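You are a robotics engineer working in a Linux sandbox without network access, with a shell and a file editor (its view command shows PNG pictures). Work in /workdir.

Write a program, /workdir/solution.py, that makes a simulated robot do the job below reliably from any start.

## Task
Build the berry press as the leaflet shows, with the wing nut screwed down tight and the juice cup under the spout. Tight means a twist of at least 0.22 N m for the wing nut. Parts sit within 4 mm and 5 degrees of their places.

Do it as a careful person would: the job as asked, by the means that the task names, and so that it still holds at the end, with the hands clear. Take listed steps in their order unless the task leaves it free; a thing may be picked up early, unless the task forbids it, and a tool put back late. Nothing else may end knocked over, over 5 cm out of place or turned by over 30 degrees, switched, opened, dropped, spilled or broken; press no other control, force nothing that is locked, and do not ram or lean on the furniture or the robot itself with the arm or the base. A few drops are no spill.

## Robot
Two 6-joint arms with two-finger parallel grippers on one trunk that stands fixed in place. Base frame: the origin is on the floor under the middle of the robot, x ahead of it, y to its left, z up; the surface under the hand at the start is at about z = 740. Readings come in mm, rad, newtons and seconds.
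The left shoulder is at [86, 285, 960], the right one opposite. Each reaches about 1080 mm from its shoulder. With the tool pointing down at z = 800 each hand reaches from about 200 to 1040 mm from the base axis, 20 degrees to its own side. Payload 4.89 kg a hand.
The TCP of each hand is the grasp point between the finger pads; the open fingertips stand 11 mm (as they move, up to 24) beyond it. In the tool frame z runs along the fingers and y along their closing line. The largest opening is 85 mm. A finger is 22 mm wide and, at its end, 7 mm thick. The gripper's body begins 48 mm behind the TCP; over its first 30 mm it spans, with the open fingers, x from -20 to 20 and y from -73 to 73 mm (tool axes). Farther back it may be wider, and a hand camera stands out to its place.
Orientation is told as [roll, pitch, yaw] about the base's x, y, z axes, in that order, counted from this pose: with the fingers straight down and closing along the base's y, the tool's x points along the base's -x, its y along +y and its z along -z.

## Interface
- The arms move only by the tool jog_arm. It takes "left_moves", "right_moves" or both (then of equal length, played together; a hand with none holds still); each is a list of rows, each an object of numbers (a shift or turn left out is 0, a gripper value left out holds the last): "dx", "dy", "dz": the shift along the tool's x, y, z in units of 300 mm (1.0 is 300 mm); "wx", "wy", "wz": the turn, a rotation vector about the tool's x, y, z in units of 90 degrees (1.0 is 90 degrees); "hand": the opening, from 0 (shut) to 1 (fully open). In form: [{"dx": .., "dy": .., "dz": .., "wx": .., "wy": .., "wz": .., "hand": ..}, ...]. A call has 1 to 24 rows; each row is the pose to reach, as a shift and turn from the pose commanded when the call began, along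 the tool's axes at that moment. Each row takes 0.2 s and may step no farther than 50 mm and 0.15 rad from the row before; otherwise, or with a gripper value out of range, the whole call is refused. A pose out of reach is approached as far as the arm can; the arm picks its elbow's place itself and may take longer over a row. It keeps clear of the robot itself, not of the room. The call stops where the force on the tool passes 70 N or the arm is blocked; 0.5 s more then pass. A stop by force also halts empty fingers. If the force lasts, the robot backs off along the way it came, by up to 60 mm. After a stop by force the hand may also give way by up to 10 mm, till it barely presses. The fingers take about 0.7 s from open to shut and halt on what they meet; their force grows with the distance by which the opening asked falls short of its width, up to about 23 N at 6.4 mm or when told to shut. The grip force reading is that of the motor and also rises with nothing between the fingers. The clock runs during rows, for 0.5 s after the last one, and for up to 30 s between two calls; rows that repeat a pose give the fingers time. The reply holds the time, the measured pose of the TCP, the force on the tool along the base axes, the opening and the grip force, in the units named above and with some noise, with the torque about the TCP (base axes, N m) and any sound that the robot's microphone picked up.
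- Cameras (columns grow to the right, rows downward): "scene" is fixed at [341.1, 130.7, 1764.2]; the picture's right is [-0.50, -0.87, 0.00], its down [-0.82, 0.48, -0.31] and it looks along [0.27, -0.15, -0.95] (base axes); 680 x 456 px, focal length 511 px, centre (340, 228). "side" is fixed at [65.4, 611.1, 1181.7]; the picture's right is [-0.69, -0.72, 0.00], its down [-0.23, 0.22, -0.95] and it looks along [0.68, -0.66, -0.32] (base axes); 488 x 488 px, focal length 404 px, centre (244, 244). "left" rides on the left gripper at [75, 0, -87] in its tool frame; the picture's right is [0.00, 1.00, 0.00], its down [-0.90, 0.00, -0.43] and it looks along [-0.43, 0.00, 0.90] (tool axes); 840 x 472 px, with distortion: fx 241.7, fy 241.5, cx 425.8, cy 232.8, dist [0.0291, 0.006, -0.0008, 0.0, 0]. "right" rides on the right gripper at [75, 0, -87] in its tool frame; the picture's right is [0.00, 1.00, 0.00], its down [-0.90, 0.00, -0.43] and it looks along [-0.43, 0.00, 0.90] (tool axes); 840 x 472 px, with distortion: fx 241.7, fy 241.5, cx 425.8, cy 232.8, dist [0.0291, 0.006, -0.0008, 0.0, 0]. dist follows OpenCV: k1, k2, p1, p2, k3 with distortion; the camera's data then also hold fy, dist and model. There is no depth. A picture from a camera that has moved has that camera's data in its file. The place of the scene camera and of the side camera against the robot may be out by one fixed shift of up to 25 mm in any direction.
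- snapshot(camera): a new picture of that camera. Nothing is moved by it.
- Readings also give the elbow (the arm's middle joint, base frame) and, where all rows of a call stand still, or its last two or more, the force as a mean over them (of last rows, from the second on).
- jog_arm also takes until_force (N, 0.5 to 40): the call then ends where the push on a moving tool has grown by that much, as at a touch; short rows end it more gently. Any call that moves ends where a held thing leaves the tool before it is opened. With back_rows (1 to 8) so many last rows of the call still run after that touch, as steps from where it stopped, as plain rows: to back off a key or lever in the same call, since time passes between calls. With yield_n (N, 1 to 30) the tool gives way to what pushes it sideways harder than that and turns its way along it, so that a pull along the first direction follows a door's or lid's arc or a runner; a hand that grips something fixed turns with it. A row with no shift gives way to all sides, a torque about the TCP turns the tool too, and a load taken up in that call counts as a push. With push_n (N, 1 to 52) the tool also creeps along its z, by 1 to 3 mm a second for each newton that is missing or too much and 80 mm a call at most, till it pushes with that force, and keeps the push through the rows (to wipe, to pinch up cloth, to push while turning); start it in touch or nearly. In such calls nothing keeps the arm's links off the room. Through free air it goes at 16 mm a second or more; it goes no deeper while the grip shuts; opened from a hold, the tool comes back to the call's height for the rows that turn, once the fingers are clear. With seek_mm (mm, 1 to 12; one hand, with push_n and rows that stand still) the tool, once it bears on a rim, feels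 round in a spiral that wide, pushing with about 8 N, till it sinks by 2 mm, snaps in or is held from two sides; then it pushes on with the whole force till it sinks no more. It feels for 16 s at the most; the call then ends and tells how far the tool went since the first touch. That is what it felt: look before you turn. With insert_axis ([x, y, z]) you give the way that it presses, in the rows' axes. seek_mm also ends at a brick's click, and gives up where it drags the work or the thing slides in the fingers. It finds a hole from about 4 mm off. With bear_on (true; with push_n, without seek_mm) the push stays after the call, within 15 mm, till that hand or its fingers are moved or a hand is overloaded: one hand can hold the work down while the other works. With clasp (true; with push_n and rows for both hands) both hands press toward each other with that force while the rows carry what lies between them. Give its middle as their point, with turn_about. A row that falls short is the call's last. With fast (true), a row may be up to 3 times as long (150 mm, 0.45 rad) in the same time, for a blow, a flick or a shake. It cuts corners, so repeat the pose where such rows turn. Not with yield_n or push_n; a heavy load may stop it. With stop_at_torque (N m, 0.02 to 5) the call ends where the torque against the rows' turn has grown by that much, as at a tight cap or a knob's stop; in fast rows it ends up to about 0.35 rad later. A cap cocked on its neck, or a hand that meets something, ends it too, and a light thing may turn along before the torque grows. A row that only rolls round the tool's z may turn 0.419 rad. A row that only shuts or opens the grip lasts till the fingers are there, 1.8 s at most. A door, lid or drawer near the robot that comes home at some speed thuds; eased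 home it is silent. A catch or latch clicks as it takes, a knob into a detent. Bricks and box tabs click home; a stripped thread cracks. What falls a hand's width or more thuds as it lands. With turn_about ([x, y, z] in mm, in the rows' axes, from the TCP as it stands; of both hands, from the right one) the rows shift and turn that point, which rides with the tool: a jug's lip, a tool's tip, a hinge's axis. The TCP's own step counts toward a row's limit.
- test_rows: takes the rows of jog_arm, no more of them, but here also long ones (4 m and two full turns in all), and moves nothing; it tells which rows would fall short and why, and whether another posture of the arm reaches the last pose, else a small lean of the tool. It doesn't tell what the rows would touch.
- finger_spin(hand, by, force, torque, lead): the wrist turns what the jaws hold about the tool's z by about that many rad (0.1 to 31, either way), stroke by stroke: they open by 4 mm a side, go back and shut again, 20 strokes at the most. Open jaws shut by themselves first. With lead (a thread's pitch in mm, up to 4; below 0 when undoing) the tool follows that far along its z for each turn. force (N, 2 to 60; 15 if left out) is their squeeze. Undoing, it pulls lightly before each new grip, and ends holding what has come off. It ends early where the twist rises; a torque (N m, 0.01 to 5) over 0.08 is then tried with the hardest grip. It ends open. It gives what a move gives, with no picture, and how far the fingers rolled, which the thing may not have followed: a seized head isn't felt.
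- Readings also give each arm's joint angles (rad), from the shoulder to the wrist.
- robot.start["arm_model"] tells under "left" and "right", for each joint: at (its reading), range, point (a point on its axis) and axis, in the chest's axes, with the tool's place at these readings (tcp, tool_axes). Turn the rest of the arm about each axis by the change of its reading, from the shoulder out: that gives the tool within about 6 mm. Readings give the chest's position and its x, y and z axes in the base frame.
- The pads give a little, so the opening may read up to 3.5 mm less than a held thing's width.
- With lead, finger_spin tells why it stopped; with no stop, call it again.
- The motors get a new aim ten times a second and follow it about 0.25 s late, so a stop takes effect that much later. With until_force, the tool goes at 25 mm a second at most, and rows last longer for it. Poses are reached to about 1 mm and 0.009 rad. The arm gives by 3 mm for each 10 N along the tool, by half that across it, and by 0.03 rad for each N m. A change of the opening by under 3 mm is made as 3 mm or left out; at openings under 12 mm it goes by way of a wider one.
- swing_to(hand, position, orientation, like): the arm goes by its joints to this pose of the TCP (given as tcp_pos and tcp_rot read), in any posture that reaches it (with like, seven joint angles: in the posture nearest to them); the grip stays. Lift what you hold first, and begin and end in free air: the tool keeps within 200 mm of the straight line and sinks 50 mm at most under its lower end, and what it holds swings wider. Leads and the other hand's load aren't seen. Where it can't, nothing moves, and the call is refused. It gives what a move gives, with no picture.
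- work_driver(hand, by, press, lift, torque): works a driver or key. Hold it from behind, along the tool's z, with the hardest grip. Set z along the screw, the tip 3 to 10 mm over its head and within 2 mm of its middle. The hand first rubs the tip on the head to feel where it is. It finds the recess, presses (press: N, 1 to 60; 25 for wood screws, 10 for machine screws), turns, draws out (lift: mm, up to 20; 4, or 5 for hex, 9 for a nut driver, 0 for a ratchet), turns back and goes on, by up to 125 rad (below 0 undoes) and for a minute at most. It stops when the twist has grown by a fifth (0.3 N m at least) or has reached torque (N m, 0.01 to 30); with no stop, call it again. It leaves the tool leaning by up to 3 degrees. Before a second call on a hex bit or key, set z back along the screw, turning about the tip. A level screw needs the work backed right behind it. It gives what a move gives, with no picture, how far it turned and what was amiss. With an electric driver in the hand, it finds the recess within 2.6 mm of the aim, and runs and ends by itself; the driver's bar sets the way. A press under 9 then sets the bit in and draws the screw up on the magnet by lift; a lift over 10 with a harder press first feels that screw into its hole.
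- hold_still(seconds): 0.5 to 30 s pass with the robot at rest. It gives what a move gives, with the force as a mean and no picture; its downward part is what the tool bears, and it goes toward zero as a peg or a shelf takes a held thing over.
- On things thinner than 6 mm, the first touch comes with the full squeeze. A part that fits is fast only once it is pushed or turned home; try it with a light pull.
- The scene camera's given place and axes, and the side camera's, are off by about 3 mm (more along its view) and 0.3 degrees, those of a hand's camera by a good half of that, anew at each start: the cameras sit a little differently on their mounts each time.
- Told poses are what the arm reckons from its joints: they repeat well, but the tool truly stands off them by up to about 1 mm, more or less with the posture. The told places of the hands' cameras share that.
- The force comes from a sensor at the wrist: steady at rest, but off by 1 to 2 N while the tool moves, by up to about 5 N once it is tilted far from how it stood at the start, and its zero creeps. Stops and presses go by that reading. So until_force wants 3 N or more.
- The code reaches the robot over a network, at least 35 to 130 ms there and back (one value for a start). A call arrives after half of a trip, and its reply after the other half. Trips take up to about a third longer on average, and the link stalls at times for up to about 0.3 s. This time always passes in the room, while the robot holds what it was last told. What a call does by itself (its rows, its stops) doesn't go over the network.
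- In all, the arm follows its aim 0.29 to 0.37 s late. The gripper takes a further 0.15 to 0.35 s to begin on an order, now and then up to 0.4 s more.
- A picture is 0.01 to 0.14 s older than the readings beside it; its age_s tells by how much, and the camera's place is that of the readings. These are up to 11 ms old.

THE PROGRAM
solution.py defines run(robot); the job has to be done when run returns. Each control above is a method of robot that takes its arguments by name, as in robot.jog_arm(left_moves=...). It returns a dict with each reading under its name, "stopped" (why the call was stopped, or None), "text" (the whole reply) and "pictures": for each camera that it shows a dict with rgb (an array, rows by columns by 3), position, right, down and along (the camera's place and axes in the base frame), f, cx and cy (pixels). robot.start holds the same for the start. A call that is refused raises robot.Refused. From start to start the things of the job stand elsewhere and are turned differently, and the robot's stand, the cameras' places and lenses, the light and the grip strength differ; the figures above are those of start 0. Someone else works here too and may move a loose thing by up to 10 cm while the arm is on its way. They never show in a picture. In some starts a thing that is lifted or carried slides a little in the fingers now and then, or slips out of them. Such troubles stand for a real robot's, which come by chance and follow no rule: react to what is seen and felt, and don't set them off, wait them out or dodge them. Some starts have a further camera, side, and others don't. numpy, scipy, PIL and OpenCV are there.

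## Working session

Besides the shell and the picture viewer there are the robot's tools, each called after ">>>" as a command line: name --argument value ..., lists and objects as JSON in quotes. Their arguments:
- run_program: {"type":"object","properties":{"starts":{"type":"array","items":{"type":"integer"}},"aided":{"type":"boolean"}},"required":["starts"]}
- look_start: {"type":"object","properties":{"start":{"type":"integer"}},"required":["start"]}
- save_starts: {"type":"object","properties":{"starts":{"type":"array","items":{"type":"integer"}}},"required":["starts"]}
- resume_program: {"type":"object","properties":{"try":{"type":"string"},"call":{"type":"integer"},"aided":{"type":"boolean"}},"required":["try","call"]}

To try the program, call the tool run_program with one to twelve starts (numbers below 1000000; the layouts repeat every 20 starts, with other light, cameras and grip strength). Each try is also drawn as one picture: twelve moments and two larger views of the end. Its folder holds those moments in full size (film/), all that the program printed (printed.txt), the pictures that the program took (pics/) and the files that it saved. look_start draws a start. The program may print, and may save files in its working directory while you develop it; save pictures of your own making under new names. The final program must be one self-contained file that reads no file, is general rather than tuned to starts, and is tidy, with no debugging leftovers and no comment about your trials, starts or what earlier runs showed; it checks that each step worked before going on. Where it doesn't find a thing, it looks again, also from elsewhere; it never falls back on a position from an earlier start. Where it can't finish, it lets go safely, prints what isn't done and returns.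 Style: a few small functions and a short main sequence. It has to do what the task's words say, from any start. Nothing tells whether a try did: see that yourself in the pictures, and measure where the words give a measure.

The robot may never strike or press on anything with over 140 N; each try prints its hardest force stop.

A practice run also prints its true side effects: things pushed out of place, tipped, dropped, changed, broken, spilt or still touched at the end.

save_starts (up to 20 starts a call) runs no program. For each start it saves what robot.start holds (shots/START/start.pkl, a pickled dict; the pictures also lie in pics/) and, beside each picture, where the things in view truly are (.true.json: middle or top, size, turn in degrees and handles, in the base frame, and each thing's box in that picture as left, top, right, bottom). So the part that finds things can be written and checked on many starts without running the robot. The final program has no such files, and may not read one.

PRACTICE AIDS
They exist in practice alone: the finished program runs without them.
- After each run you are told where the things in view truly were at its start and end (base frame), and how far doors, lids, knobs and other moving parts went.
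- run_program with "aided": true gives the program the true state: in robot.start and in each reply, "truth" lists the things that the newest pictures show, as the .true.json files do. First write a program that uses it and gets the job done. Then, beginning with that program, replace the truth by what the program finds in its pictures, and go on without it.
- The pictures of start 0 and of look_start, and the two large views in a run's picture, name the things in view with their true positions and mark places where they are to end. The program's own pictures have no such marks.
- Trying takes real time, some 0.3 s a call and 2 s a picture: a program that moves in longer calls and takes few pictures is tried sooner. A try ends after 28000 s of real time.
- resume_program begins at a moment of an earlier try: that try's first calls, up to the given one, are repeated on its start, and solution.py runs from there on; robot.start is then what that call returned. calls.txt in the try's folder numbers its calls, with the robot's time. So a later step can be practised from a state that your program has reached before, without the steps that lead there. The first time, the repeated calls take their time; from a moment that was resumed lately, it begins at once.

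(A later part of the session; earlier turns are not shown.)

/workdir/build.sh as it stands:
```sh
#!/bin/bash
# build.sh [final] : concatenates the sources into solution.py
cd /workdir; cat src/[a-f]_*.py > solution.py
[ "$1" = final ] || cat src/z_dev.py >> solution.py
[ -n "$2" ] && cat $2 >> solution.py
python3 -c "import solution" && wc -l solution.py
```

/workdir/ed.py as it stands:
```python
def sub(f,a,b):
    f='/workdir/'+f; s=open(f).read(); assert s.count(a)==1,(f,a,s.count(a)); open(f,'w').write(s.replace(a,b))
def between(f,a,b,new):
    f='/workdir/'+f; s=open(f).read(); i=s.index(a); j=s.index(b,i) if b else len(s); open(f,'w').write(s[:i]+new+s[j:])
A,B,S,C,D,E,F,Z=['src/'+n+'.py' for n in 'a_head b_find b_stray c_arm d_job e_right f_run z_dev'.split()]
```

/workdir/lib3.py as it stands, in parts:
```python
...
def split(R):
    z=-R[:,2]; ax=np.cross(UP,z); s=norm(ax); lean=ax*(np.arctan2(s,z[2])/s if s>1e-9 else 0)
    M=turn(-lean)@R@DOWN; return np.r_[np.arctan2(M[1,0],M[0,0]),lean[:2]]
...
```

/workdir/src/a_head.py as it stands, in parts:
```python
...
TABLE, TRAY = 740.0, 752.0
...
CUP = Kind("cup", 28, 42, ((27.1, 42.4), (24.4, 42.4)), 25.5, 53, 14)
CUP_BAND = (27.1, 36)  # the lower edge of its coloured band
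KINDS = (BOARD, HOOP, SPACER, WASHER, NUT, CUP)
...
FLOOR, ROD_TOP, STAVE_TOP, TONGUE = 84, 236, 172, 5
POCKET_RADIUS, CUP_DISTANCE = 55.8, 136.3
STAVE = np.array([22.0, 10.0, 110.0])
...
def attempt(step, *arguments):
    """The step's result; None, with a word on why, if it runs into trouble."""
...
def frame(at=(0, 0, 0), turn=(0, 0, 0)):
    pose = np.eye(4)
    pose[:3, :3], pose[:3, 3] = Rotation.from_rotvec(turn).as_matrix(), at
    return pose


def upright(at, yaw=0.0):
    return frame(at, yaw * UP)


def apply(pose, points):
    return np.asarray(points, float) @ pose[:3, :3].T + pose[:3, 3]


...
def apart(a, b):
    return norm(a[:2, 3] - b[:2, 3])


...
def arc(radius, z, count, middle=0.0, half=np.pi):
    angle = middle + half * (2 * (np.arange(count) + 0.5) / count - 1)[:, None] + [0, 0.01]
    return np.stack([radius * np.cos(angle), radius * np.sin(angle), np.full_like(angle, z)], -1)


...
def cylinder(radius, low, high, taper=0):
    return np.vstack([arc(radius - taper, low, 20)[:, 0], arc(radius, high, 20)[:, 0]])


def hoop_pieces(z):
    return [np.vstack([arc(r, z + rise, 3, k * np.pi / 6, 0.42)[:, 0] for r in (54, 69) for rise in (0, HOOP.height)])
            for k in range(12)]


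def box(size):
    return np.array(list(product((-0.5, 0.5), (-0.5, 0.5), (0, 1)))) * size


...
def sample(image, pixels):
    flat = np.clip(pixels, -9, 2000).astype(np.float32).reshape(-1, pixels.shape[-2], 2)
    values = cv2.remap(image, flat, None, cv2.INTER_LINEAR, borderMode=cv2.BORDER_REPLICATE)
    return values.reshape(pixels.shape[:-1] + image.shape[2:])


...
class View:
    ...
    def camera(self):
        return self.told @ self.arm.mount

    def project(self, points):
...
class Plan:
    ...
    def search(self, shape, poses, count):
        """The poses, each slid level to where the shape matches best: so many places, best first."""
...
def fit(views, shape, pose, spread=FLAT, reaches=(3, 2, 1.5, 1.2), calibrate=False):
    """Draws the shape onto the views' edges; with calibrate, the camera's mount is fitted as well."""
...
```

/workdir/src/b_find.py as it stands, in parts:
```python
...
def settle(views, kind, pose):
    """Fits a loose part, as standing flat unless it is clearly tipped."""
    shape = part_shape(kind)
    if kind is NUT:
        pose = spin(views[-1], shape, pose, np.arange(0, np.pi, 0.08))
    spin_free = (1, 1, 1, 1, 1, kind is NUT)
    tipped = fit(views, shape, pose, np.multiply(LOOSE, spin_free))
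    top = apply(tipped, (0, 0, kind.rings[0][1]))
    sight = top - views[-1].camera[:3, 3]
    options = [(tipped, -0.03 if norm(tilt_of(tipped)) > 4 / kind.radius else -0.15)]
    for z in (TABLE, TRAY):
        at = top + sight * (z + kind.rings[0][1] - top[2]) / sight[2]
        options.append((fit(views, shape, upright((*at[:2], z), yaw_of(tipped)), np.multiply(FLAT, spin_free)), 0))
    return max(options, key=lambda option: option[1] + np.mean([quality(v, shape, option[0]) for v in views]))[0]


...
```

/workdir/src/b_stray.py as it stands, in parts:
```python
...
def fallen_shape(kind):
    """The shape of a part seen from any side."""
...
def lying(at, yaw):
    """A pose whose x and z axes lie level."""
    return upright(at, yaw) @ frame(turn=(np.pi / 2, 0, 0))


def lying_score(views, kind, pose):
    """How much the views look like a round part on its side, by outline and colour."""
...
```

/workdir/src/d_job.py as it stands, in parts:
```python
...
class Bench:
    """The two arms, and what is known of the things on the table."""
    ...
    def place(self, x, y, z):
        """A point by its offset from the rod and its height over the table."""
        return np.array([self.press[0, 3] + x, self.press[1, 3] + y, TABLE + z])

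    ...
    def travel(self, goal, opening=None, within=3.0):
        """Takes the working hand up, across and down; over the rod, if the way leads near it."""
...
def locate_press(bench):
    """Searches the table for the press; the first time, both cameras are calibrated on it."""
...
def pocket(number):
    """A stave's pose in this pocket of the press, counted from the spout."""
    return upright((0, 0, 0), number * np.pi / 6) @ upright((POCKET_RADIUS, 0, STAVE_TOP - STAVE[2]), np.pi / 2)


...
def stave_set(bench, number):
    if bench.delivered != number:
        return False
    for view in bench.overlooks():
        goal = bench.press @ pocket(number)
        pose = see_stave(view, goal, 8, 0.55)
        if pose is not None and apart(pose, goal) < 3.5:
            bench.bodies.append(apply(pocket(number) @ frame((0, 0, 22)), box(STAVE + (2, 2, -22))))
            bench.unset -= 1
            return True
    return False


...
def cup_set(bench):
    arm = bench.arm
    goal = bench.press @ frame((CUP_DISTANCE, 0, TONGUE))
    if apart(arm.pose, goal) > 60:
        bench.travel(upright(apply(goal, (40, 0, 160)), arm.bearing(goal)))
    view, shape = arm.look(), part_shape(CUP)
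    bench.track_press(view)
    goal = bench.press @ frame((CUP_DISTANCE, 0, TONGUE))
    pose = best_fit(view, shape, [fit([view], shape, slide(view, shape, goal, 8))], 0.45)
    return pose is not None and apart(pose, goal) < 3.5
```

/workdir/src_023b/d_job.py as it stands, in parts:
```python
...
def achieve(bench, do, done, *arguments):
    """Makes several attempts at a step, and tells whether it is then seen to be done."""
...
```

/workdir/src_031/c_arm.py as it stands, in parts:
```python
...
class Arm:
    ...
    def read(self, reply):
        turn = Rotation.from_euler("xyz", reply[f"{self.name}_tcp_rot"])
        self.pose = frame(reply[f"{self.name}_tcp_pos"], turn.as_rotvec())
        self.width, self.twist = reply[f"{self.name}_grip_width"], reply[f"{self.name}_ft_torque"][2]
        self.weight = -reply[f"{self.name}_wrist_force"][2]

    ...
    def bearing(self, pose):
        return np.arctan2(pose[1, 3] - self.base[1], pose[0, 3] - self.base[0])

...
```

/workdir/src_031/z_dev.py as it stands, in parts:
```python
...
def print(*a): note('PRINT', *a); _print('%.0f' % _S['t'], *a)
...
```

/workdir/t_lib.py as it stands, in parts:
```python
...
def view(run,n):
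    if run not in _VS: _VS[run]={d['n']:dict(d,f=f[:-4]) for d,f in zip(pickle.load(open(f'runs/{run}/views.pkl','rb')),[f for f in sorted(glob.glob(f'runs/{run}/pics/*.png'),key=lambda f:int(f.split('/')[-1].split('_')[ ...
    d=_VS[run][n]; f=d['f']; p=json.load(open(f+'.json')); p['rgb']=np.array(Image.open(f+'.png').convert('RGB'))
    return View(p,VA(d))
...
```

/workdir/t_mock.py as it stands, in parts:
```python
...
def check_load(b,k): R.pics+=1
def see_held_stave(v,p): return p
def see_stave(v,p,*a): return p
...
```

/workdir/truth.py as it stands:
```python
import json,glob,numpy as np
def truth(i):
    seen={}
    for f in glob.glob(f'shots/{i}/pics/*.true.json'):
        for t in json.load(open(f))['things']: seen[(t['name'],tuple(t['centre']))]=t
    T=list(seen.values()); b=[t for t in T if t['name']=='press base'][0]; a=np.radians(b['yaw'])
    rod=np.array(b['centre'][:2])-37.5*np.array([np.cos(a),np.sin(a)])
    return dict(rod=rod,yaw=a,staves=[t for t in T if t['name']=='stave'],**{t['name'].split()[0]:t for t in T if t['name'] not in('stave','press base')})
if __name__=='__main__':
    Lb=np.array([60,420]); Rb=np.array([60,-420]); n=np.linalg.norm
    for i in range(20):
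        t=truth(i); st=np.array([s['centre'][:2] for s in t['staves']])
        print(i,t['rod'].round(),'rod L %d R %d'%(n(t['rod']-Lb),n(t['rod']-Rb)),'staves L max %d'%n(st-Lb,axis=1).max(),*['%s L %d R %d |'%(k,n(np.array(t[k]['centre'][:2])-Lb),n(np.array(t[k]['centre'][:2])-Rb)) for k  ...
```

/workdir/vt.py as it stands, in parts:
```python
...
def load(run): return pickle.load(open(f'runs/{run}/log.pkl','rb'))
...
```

```bash
cd /workdir; cat > t46.py <<'EOF'
exec(open('t_lib.py').read()); import re
PT=r'\[([-0-9. ]+) y([-0-9.]+) t([-0-9.]+),([-0-9.]+)\]'
zs=np.arange(33,43,.4); C={'held':[],'set':[]}
for run in sorted(glob.glob('runs/029_start*')+glob.glob('runs/03[01]_start*')):
    run=run[5:]; N=open(f'runs/{run}/notes.txt').read().split('\n')
    ls=[l for l in N if ' shape ' in l][-2:]
    for key,l in zip(C,ls):
        if float(l.split()[5])<.88: continue
        v=view(run,int(l.split()[0])); m=re.findall(PT,l)[0]; p=frame(list(map(float,m[0].split())),(float(m[2]),float(m[3]),0))
        e=apply(inv(p),v.camera[:3,3]); way=np.arctan2(e[1],e[0]); 
        if abs(p[2,3]-745)>3 and key=='set': continue
        def slope(z):
            a=apply(p,arc(27.1,z,12,way,.7)[:,0]); return sample(v.image,v.project(a)).mean()
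        C[key].append([slope(z) for z in zs])
for k,c in C.items(): print(k,len(c)); print(*['%.1f:%.2f'%x for x in zip(zs,np.mean(c,0))])
EOF
python3 t46.py
```

```text
held 19
33.0:0.81 33.4:0.81 33.8:0.80 34.2:0.80 34.6:0.80 35.0:0.80 35.4:0.80 35.8:0.80 36.2:0.80 36.6:0.80 37.0:0.80 37.4:0.77 37.8:0.70 38.2:0.61 38.6:0.53 39.0:0.48 39.4:0.47 39.8:0.47 40.2:0.47 40.6:0.47 41.0:0.46 41.4:0.47 41.8:0.50 42.2:0.58 42.6:0.69
set 24
33.0:0.74 33.4:0.74 33.8:0.74 34.2:0.74 34.6:0.74 35.0:0.74 35.4:0.73 35.8:0.73 36.2:0.72 36.6:0.70 37.0:0.69 37.4:0.66 37.8:0.64 38.2:0.61 38.6:0.58 39.0:0.55 39.4:0.54 39.8:0.53 40.2:0.53 40.6:0.54 41.0:0.56 41.4:0.60 41.8:0.64 42.2:0.68 42.6:0.73
```

```bash
cd /workdir; sed -i 's/CUP_BAND = (27.1, 36) /CUP_BAND = (27.1, 38.1) /' src/a_head.py; python3 t45.py | tail -n 8; grep -H "LYING cup" runs/*/notes.txt | cut -c1-170
```

```text
    030_start138 397 0.52 0.56 1.1 0.9 0.4 0.01 0.021
    031_start127 557 0.4 0.43 1.7 1.7 0.0 0.027 0.004
cup 27 q old 0.89 new 0.93 move new 1.53 old 1.69
    029_start124 514 0.78 0.94 1.5 1.1 1.7 0.011 0.06
    030_start142 549 0.77 0.89 1.1 1.6 2.6 0.009 0.05
    030_start146 505 0.82 0.94 1.6 1.2 2.4 0.003 0.059
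    031_start124 687 0.77 0.93 1.3 1.1 1.8 0.011 0.048
    031_start127 717 0.71 0.92 3.0 1.4 2.8 0.002 0.065
runs/027_start10/notes.txt: 498  991.1   LYING cup <532.5 -142.0 779.7 az-1.42 el-1.3 roll-9> 0.75 (v486 v496 v498) 
runs/027_start12/notes.txt: 956 2117.9   LYING cup <829.6 -44.1 769.9 az1.59 el-3.2 roll8> 0.69 (v940 v954 v956) 
runs/027_start12/notes.txt:1027 2297.8   LYING cup <806.8 -40.6 768.0 az1.50 el-2.2 roll12> 0.74 (v1009 v1025 v1027) 
runs/027_start12/notes.txt:1106 2483.3   LYING cup <755.8 -11.3 767.5 az1.57 el-1.6 roll3> 0.78 (v1070 v1104 v1106) 
runs/027_start14/notes.txt: 519 1000.0   LYING cup <613.8 -184.1 781.4 az1.32 el-1.8 roll6> 0.79 (v464 v517 v519) 
runs/027_start14/notes.txt: 587 1172.7   LYING cup <594.2 -175.9 780.2 az1.28 el-1.3 roll13> 0.78 (v575 v585 v587) 
runs/027_start2/notes.txt: 517 1044.5   LYING cup <703.1 -188.4 779.8 az-0.87 el-3.0 roll9> 0.81 (v505 v515 v517) 
runs/027_start4/notes.txt: 531 1011.9   LYING cup <717.5 -240.0 779.7 az1.31 el-2.0 roll2> 0.75 (v519 v529 v531) 
runs/027_start9/notes.txt: 619 1260.3   LYING cup <750.2 -146.5 781.0 az-1.03 el-1.7 roll-17> 0.83 (v574 v617 v619) 
runs/028_start116/notes.txt: 591 1140.8   LYING cup <513.2 -352.5 768.4 az-1.12 el-1.2 roll8> 0.83 (v585 v589 v591) 
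```

```bash
cd /workdir; cat > t47.py <<'EOF'
exec(open('t_lib.py').read()); import re,subprocess
for l in subprocess.getoutput('grep -H "LYING cup" runs/*/notes.txt').split('\n'):
    run=l.split('/')[1]; m=re.search(r'<(\S+) (\S+) (\S+) az(\S+) el(\S+) .*\((.*)\)',l); at=list(map(float,m.groups()[:3])); az=float(m.group(4))
    vs=[view(run,int(x[1:])) for x in m.group(6).split()]
    for v in vs: v.arm=vs[-1].arm
    out=[]
    for z in (36,38.1):
        CUP_BAND=(27.1,z); p=fit(vs,fallen_shape(CUP),lying(at,az+np.pi/2),(20,20,6,.15,.15,.3),(5,4,3,2,1.5,1.2)); out.append(round(lying_score(vs,CUP,p),2))
    print(run,out)
EOF
python3 t47.py
```

```text
027_start10 [np.float64(0.76), np.float64(0.8)]
027_start12 [np.float64(0.7), np.float64(0.54)]
027_start12 [np.float64(0.75), np.float64(0.77)]
027_start12 [np.float64(0.78), np.float64(0.82)]
027_start14 [np.float64(0.79), np.float64(0.83)]
027_start14 [np.float64(0.78), np.float64(0.8)]
027_start2 [np.float64(0.81), np.float64(0.85)]
027_start4 [np.float64(0.75), np.float64(0.8)]
027_start9 [np.float64(0.83), np.float64(0.82)]
028_start116 [np.float64(0.83), np.float64(0.87)]
```

```bash
cd /workdir; cat > e1.py <<'EOF'
from ed import *
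sub(B,'    for z in (TABLE, TRAY):\n        at = top','    for z in [TABLE, TRAY] + [TABLE + TONGUE] * (kind is CUP):\n        at = top')
sub(D,'''    if apart(arm.pose, goal) > 60:
        bench.travel(upright(apply(goal, (40, 0, 160)), arm.bearing(goal)))''','''    viewpoint = upright(apply(goal, (40, 0, 160)), arm.bearing(goal))
    if norm((arm.pose - viewpoint)[:3, 3]) > 30:
        bench.travel(viewpoint)''')
sub(D,'return pose is not None and apart(pose, goal) < 3.5\n\n\n# ---','XX') if False else None
s=open('/workdir/'+D).read(); i=s.rindex('apart(pose, goal) < 3.5'); open('/workdir/'+D,'w').write(s[:i]+'apart(pose, goal) < 3.2'+s[i+len('apart(pose, goal) < 3.5'):])
EOF
python3 e1.py; tail -n 16 src/d_job.py; cat > x_cup.py <<'EOF'


def _run(robot):
    bench = Bench(robot)
    bench.left.mount = frame((0.2, 0, -1.6), (0.004, 0.002, -0.004)); bench.right.mount = frame((-3.1, 1.1, 3.3), (-0.003, 0.001, 0.004))
    bench.press = upright((775.4, 108.1, 740), -1.649); bench.site = bench.place(0, 0, 0); bench.lost = False; bench.unset = 0; bench.sockets = []
    bench.bodies += [cylinder(50, 84, 98)] + [apply(pocket(n) @ frame((0, 0, 22)), box(STAVE + (2, 2, -22))) for n in range(12)] + hoop_pieces(156) + [cylinder(25, 118, 202)]
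    bench.arm = bench.right
    print('first', attempt(cup_set, bench))
    for k in range(2):
        print(achieve(bench, set_cup, cup_set))
    for arm in (bench.left, bench.right): attempt(bench.park, arm)
EOF
./build.sh dev x_cup.py; sed -n '722,730p' runs/031_start127/calls.txt | cut -c1-100
```

```text
    arm.move(shifted(arm.pose, bench.press[:3, :3] @ (25, 0, 70)))


def cup_set(bench):
    arm = bench.arm
    goal = bench.press @ frame((CUP_DISTANCE, 0, TONGUE))
    viewpoint = upright(apply(goal, (40, 0, 160)), arm.bearing(goal))
    if norm((arm.pose - viewpoint)[:3, 3]) > 30:
        bench.travel(viewpoint)
    view, shape = arm.look(), part_shape(CUP)
    bench.track_press(view)
    goal = bench.press @ frame((CUP_DISTANCE, 0, TONGUE))
    pose = best_fit(view, shape, [fit([view], shape, slide(view, shape, goal, 8))], 0.45)
    return pose is not None and apart(pose, goal) < 3.2


1839 solution.py
722 1339.4 s jog_arm
723 1340.9 s jog_arm
724 1342.2 s jog_arm
725 1344.0 s jog_arm
726 1345.7 s jog_arm
727 1345.8 s snapshot
728 1347.8 s jog_arm
729 1351.0 s jog_arm
730 1352.1 s jog_arm
```

```bash
cd /workdir; cat > x_cup.py <<'EOF'


def _run(robot):
    global CUP_DISTANCE
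    bench = Bench(robot)
    locate_press(bench)
    CUP_DISTANCE += 5
    attempt(set_cup, bench)
    CUP_DISTANCE -= 5
    print('first', attempt(cup_set, bench))
    for k in range(2):
        print(achieve(bench, set_cup, cup_set))
    for arm in (bench.left, bench.right): attempt(bench.park, arm)
EOF
./build.sh dev x_cup.py
```

```text
1840 solution.py
```

>>> run_program --starts '[127,141,130,132]'

```text
start 127: the program ran to its end; ended at 238 s after 134 calls; force stops 0; side effects: none; picture: runs/032_start127/film.png
truly, at the start (base frame, mm): press base middle [771.0, 73.0, 858.0], turned -94.0 degrees; stave middle [698.0, 406.0, 807.0], turned -90.0 degrees; stave middle [698.0, 361.0, 807.0], turned -90.0 degrees; stave middle [698.0, 316.0, 807.0], turned -90.0 degrees; stave middle [697.0, 271.0, 807.0], turned -90.0 degrees; stave middle [773.0, 406.0, 807.0], turned -90.0 degrees; stave middle [773.0, 361.0, 807.0], turned -90.0 degrees; stave middle [773.0, 316.0, 807.0], turned -90.0 degrees; stave middle [772.0, 271.0, 807.0], turned -90.0 degrees; stave middle [848.0, 406.0, 807.0], turned -90.0 degrees; stave middle [848.0, 361.0, 807.0], turned -90.0 degrees; stave middle [848.0, 316.0, 807.0], turned -90.0 degrees; stave middle [847.0, 271.0, 807.0], turned -90.0 degrees; hoop middle [963.0, -234.0, 757.0], turned -177.0 degrees; pressing board middle [697.0, -162.0, 769.0], turned -90.0 degrees; spacer block middle [715.0, -285.0, 766.0], turned 37.0 degrees
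truly, at the end (base frame, mm): press base middle [771.0, 73.0, 858.0], turned -94.0 degrees; stave middle [698.0, 406.0, 807.0], turned -90.0 degrees; stave middle [698.0, 361.0, 807.0], turned -90.0 degrees; stave middle [698.0, 316.0, 807.0], turned -90.0 degrees; stave middle [697.0, 271.0, 807.0], turned -90.0 degrees; stave middle [773.0, 406.0, 807.0], turned -90.0 degrees; stave middle [773.0, 361.0, 807.0], turned -90.0 degrees; stave middle [773.0, 316.0, 807.0], turned -90.0 degrees; stave middle [772.0, 271.0, 807.0], turned -90.0 degrees; stave middle [848.0, 406.0, 807.0], turned -90.0 degrees; stave middle [848.0, 361.0, 807.0], turned -90.0 degrees; stave middle [848.0, 316.0, 807.0], turned -90.0 degrees; stave middle [847.0, 271.0, 807.0], turned -90.0 degrees; hoop middle [963.0, -234.0, 757.0], turned -177.0 degrees; pressing board middle [697.0, -162.0, 769.0], turned -90.0 degrees; spacer block middle [715.0, -285.0, 766.0], turned 37.0 degrees
107 first False
171 True
232 True
sim 237.8 real 405

start 141: the program ran to its end; ended at 278 s after 154 calls; force stops 0; side effects: none; picture: runs/032_start141/film.png
truly, at the start (base frame, mm): press base middle [845.0, 226.0, 858.0], turned -100.0 degrees; stave middle [737.0, 558.0, 807.0], turned -90.0 degrees; stave middle [737.0, 513.0, 807.0], turned -90.0 degrees; stave middle [737.0, 468.0, 807.0], turned -90.0 degrees; stave middle [737.0, 423.0, 807.0], turned -90.0 degrees; stave middle [812.0, 558.0, 807.0], turned -90.0 degrees; stave middle [812.0, 513.0, 807.0], turned -90.0 degrees; stave middle [812.0, 468.0, 807.0], turned -90.0 degrees; stave middle [812.0, 423.0, 807.0], turned -90.0 degrees; stave middle [887.0, 558.0, 807.0], turned -90.0 degrees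; stave middle [887.0, 513.0, 807.0], turned -90.0 degrees; stave middle [887.0, 468.0, 807.0], turned -90.0 degrees; stave middle [887.0, 423.0, 807.0], turned -90.0 degrees; hoop middle [884.0, -30.0, 761.0], turned -90.0 degrees; pressing board middle [747.0, -12.0, 769.0], turned -90.0 degrees; spacer block middle [920.0, -242.0, 754.0], turned 144.0 degrees
truly, at the end (base frame, mm): press base middle [845.0, 226.0, 858.0], turned -100.0 degrees; stave middle [737.0, 558.0, 807.0], turned -90.0 degrees; stave middle [737.0, 513.0, 807.0], turned -90.0 degrees; stave middle [737.0, 468.0, 807.0], turned -90.0 degrees; stave middle [737.0, 423.0, 807.0], turned -90.0 degrees; stave middle [812.0, 558.0, 807.0], turned -90.0 degrees; stave middle [812.0, 513.0, 807.0], turned -90.0 degrees; stave middle [812.0, 468.0, 807.0], turned -90.0 degrees; stave middle [812.0, 423.0, 807.0], turned -90.0 degrees; stave middle [887.0, 558.0, 807.0], turned -90.0 degrees; stave middle [887.0, 513.0, 807.0], turned -90.0 degrees; stave middle [887.0, 468.0, 807.0], turned -90.0 degrees; stave middle [887.0, 423.0, 807.0], turned -90.0 degrees; hoop middle [884.0, -30.0, 761.0], turned -90.0 degrees; pressing board middle [747.0, -12.0, 769.0], turned -90.0 degrees; spacer block middle [920.0, -242.0, 754.0], turned 144.0 degrees
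111 first False
137 Trouble: the cup is out of reach
204 True
270 True
sim 278.1 real 456

start 130: the program ran to its end; ended at 278 s after 167 calls; force stops 0; side effects: none; picture: runs/032_start130/film.png
truly, at the start (base frame, mm): press base middle [606.0, 114.0, 858.0], turned -81.0 degrees; stave middle [547.0, 464.0, 807.0], turned -92.0 degrees; stave middle [546.0, 419.0, 807.0], turned -92.0 degrees; stave middle [544.0, 374.0, 807.0], turned -92.0 degrees; stave middle [543.0, 329.0, 807.0], turned -92.0 degrees; stave middle [622.0, 462.0, 807.0], turned -92.0 degrees; stave middle [621.0, 417.0, 807.0], turned -92.0 degrees; stave middle [619.0, 372.0, 807.0], turned -92.0 degrees; stave middle [618.0, 327.0, 807.0], turned -92.0 degrees; stave middle [697.0, 459.0, 807.0], turned -92.0 degrees; stave middle [696.0, 414.0, 807.0], turned -92.0 degrees; stave middle [694.0, 369.0, 807.0], turned -92.0 degrees; stave middle [693.0, 324.0, 807.0], turned -92.0 degrees; hoop middle [711.0, -123.0, 761.0], turned -173.0 degrees; pressing board middle [547.0, -112.0, 769.0], turned -90.0 degrees; spacer block middle [754.0, -248.0, 766.0], turned 141.0 degrees
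truly, at the end (base frame, mm): press base middle [606.0, 114.0, 858.0], turned -81.0 degrees; stave middle [547.0, 464.0, 807.0], turned -92.0 degrees; stave middle [546.0, 419.0, 807.0], turned -92.0 degrees; stave middle [544.0, 374.0, 807.0], turned -92.0 degrees; stave middle [543.0, 329.0, 807.0], turned -92.0 degrees; stave middle [622.0, 462.0, 807.0], turned -92.0 degrees; stave middle [621.0, 417.0, 807.0], turned -92.0 degrees; stave middle [619.0, 372.0, 807.0], turned -92.0 degrees; stave middle [618.0, 327.0, 807.0], turned -92.0 degrees; stave middle [697.0, 459.0, 807.0], turned -92.0 degrees; stave middle [696.0, 414.0, 807.0], turned -92.0 degrees; stave middle [694.0, 369.0, 807.0], turned -92.0 degrees; stave middle [693.0, 324.0, 807.0], turned -92.0 degrees; hoop middle [711.0, -123.0, 761.0], turned -173.0 degrees; pressing board middle [547.0, -112.0, 769.0], turned -90.0 degrees; spacer block middle [754.0, -248.0, 766.0], turned 141.0 degrees
105 first False
140 Trouble: the cup has moved
207 True
271 True
sim 278.0 real 470

start 132: the program ran to its end; ended at 241 s after 135 calls; force stops 0; side effects: none; picture: runs/032_start132/film.png
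truly, at the start (base frame, mm): press base middle [860.0, 70.0, 858.0], turned -77.0 degrees; stave middle [782.0, 409.0, 807.0], turned -89.0 degrees; stave middle [783.0, 364.0, 807.0], turned -89.0 degrees; stave middle [784.0, 319.0, 807.0], turned -89.0 degrees; stave middle [786.0, 274.0, 807.0], turned -89.0 degrees; stave middle [857.0, 411.0, 807.0], turned -89.0 degrees; stave middle [858.0, 366.0, 807.0], turned -89.0 degrees; stave middle [859.0, 321.0, 807.0], turned -89.0 degrees; stave middle [861.0, 276.0, 807.0], turned -89.0 degrees; stave middle [932.0, 413.0, 807.0], turned -89.0 degrees; stave middle [933.0, 368.0, 807.0], turned -89.0 degrees; stave middle [934.0, 323.0, 807.0], turned -89.0 degrees; stave middle [935.0, 278.0, 807.0], turned -89.0 degrees; hoop middle [934.0, -180.0, 761.0], turned -90.0 degrees; pressing board middle [797.0, -162.0, 769.0], turned -90.0 degrees; spacer block middle [977.0, -302.0, 766.0], turned -90.0 degrees
truly, at the end (base frame, mm): press base middle [860.0, 70.0, 858.0], turned -77.0 degrees; stave middle [782.0, 409.0, 807.0], turned -89.0 degrees; stave middle [783.0, 364.0, 807.0], turned -89.0 degrees; stave middle [784.0, 319.0, 807.0], turned -89.0 degrees; stave middle [786.0, 274.0, 807.0], turned -89.0 degrees; stave middle [857.0, 411.0, 807.0], turned -89.0 degrees; stave middle [858.0, 366.0, 807.0], turned -89.0 degrees; stave middle [859.0, 321.0, 807.0], turned -89.0 degrees; stave middle [861.0, 276.0, 807.0], turned -89.0 degrees; stave middle [932.0, 413.0, 807.0], turned -89.0 degrees; stave middle [933.0, 368.0, 807.0], turned -89.0 degrees; stave middle [934.0, 323.0, 807.0], turned -89.0 degrees; stave middle [935.0, 278.0, 807.0], turned -89.0 degrees; hoop middle [934.0,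 -180.0, 761.0], turned -90.0 degrees; pressing board middle [797.0, -162.0, 769.0], turned -90.0 degrees; spacer block middle [977.0, -302.0, 766.0], turned -90.0 degrees
104 first False
169 True
234 True
sim 240.5 real 408
```

```bash
cd /workdir; sed -n '12,60p' runs/032_start141/notes.txt | cut -c1-150 | grep -v " parts "; echo;  sed -n '14,48p' runs/032_start130/notes.txt | cut -c1-150| grep -v " parts "; for s in 127 141 130 132; do tail -n 3 runs/032_start$s/notes.txt | cut -c1-120; done
```

```text
  61  111.2 fit v61 press_ 0.81 OK [852.4 261.8 740.0 y-1.752 t0.000,0.000]
  61  111.2 fit v61 shape 0.94 OK [826.0 123.1 745.0 y-1.667 t0.000,0.000]
  61  111.2 PRINT first False
  61  111.2 > achieve   
  74  136.7   PRINT Trouble: the cup is out of reach
  77  143.8   fit v77 press_ 0.76 OK [852.6 261.8 740.0 y-1.750 t0.000,0.000]
  77  143.8   fit v77 shape 0.96 OK [826.2 122.4 745.0 y-1.743 t0.000,0.000]
  92  172.9   again (v90 v92) [826.3 123.2 745.0 y-0.000 t0.000,0.000] 0.97 
  95  177.1   again (v95) [827.0 123.8 745.0 y-0.000 t0.000,0.000] 0.86 
  96  179.6   take [824.2 121.7 780.9 y0.787 t0.198,-0.197] w 52.4 load [-7.4 -0.5 -35.2 y-0.807 t0.000,0.279]
 102  188.6   fit v102 shape 0.94 OK [819.9 88.6 870.6 y0.204 t0.004,0.003]
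 102  188.6   fit v102 press_ 0.72 OK [852.5 262.0 740.0 y-1.756 t0.000,0.000]
 102  188.6   load [-7.1 0.0 -34.1 y-0.806 t0.000,0.275] [820.4 88.2 870.6 y0.204 t0.004,0.003] 
 108  198.8   ! right [826.2, 126.1, 781.1] F [0.1, 0.0, 0.8] w 52.4 stopped in row 3 (right hand): the force on the tool changed by as muc
 109  200.1   release [826.2 126.1 781.1 y0.988 t0.233,-0.151]
 112  203.7   fit v112 press_ 0.80 OK [852.5 262.0 740.0 y-1.754 t0.000,0.000]
 112  203.7   fit v112 shape 0.91 OK [827.0 128.4 745.0 y-1.684 t0.000,0.000]
 112  203.7 ======== True
 112  203.7 PRINT True
 112  203.7 > achieve   
 128  235.8   again (v125 v128) [826.9 128.6 745.0 y0.000 t0.000,0.000] 0.94 
 132  241.2   again (v132) [827.5 129.1 745.0 y0.000 t0.000,0.000] 0.84 
 133  244.1   take [825.4 125.6 781.6 y1.053 t0.245,-0.137] w 52.8 load [-6.9 0.1 -36.1 y-1.070 t-0.002,0.281]
 139  252.9   fit v139 shape 0.94 OK [819.5 88.3 870.9 y-0.070 t0.004,0.006]
 139  252.9   fit v139 press_ 0.75 OK [852.5 261.6 740.0 y-1.756 t0.000,0.000]
 139  252.9   load [-7.1 0.0 -34.7 y-1.070 t0.000,0.279] [820.0 88.0 870.9 y-0.070 t0.004,0.006] 
 147  265.2   ! right [826.1, 125.6, 781.7] F [1.1, -0.4, 0.7] w 52.8 stopped in row 3 (right hand): the force on the tool changed by as muc
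 148  266.6   release [825.9 125.6 781.7 y0.982 t0.232,-0.155]
 151  270.2   fit v151 press_ 0.83 OK [852.5 262.0 740.0 y-1.754 t0.000,0.000]
 151  270.2   fit v151 shape 0.94 OK [827.0 128.2 745.0 y-1.822 t0.000,0.000]
 151  270.2 ======== True
 151  270.2 PRINT True

  64  105.2 PRINT first False
  64  105.2 > achieve   
  79  135.6   again (v77 v79) [618.9 9.9 745.0 y-0.028 t0.000,0.000] 0.57 
  82  139.7   again (v82) [624.5 11.7 745.0 y0.000 t0.000,0.000] 0.83 
  82  139.7   PRINT Trouble: the cup has moved
  86  146.3   fit v86 press_ 0.69 OK [600.8 150.7 740.0 y-1.408 t0.000,0.000]
  86  146.3   fit v86 shape 0.91 OK [623.1 10.8 745.0 y-1.410 t0.000,0.000]
 101  174.4   again (v99 v101) [623.4 11.3 745.0 y-0.000 t0.000,0.000] 0.95 
 104  178.8   again (v104) [624.1 12.2 745.0 y-0.000 t0.000,0.000] 0.86 
 105  181.1   take [622.3 8.7 781.4 y1.051 t0.243,-0.141] w 52.8 load [-7.4 0.4 -35.8 y-1.068 t0.002,0.281]
 111  189.7   fit v111 shape 0.96 OK [629.1 -24.0 871.6 y0.283 t-0.006,0.010]
 111  189.7   fit v111 press_ 0.77 OK [601.1 150.0 740.0 y-1.418 t0.000,0.000]
 111  189.7   load [-7.5 0.0 -34.4 y-1.070 t0.010,0.287] [629.6 -24.1 871.6 y0.283 t-0.006,0.010] 
 120  202.6   ! right [621.1, 12.8, 781.6] F [0.7, -0.4, -1.2] w 52.8 stopped in row 3 (right hand): the force on the tool changed by as muc
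 121  203.9   release [621.1 12.8 781.6 y1.321 t0.279,-0.081]
 124  207.2   fit v124 press_ 0.83 OK [601.2 150.1 740.0 y-1.415 t0.000,0.000]
 124  207.2   fit v124 shape 0.89 OK [621.1 15.6 745.0 y-1.388 t0.000,0.000]
 124  207.2 ======== True
 124  207.2 PRINT True
 124  207.2 > achieve   
 141  239.4   again (v137 v141) [622.0 15.5 745.0 y-0.000 t0.000,0.000] 0.93 
 144  243.4   again (v144) [622.1 16.3 745.0 y-0.000 t0.000,0.000] 0.83 
 145  245.5   take [620.9 12.3 781.4 y1.309 t0.267,-0.076] w 52.8 load [-6.7 -0.1 -35.9 y-1.319 t0.004,0.277]
 132  231.7   fit v132 shape 0.90 OK [765.5 -27.9 745.0 y-1.588 t0.000,0.000]
 132  231.7 ======== True
 132  231.7 PRINT True
 151  270.2   fit v151 shape 0.94 OK [827.0 128.2 745.0 y-1.822 t0.000,0.000]
 151  270.2 ======== True
 151  270.2 PRINT True
 164  271.2   fit v164 shape 0.88 OK [620.5 15.8 745.0 y-1.390 t0.000,0.000]
 164  271.2 ======== True
 164  271.2 PRINT True
 133  234.2   fit v133 shape 0.90 OK [881.1 -25.8 745.0 y-1.270 t0.000,0.000]
 133  234.2 ======== True
 133  234.2 PRINT True
```

```bash
cd /workdir; grep -E "^ +(6[2-9]|7[0-4]) " runs/032_start141/notes.txt | grep parts | sed -E 's/(pres|hoop|spac|wash|wing)\[[^]]*\] [0-9.]+//g' | cut -c1-200; grep -E "^ +(6[5-9]|7[0-9]) " runs/032_start130/notes.txt | grep parts | sed -E 's/(pres|hoop|spac|wash|wing)\[[^]]*\] [0-9.]+//g'| cut -c1-200;  python3 - <<'EOF'
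import pickle
for r in ('141','130'): print([(d['n'],d['arm'],d['pose'][:3,3].round().tolist()) for d in pickle.load(open(f'/workdir/runs/032_start{r}/views.pkl','rb')) if 61<d['n']<83])
EOF
```

```text
  65  117.6   parts v65       
  67  122.3   parts v67   
  69  127.8   parts v69       cup[828.3 124.5 740.0 y-0.000 t0.000,0.000] 0.90 
  74  136.7   parts v74 cup[818.4 110.7 752.7 y-0.058 t-0.350,0.244] 0.74
  68  111.8   parts v68       
  70  116.4   parts v70    
  72  121.7   parts v72      cup[626.1 14.5 740.0 y-0.001 t0.000,0.000] 0.87
  77  130.1   parts v77   cup[617.8 9.4 745.0 y-0.028 t0.000,0.000] 0.84 
[(65, 'right', [797.0, -158.0, 1026.0]), (67, 'right', [958.0, -158.0, 1024.0]), (69, 'right', [797.0, -8.0, 1024.0]), (71, 'right', [778.0, 62.0, 1025.0]), (74, 'right', [862.0, 147.0, 1030.0]), (77, 'right', [820.0, 89.0, 906.0]), (81, 'right', [798.0, -158.0, 1025.0])]
[(64, 'right', [627.0, -31.0, 901.0]), (68, 'right', [546.0, -269.0, 1025.0]), (70, 'right', [707.0, -269.0, 1026.0]), (72, 'right', [546.0, -120.0, 1024.0]), (74, 'right', [526.0, -50.0, 1025.0]), (77, 'right', [659.0, 40.0, 1029.0]), (79, 'right', [616.0, 7.0, 826.0]), (82, 'right', [617.0, 7.0, 781.0])]
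```

```bash
cd /workdir; sed -i 's/^def see_held_stave(v,p): return p/def see_held_stave(v,p): return p\ndef see_held(v,k,p): return p/' t_mock.py; ./build.sh && python3 t_mock.py 0 12 | tail -n 4; rm -rf src_033; cp -r src src_033
```

```text
1827 solution.py
The press is built.
0 sim 837 calls 382 pics 107 cpu 2.2 (np.float64(12.5), "stack['washer', 202]")
The press is built.
12 sim 848 calls 384 pics 107 cpu 2.7 (np.float64(12.8), "stack['washer', 202]")
```

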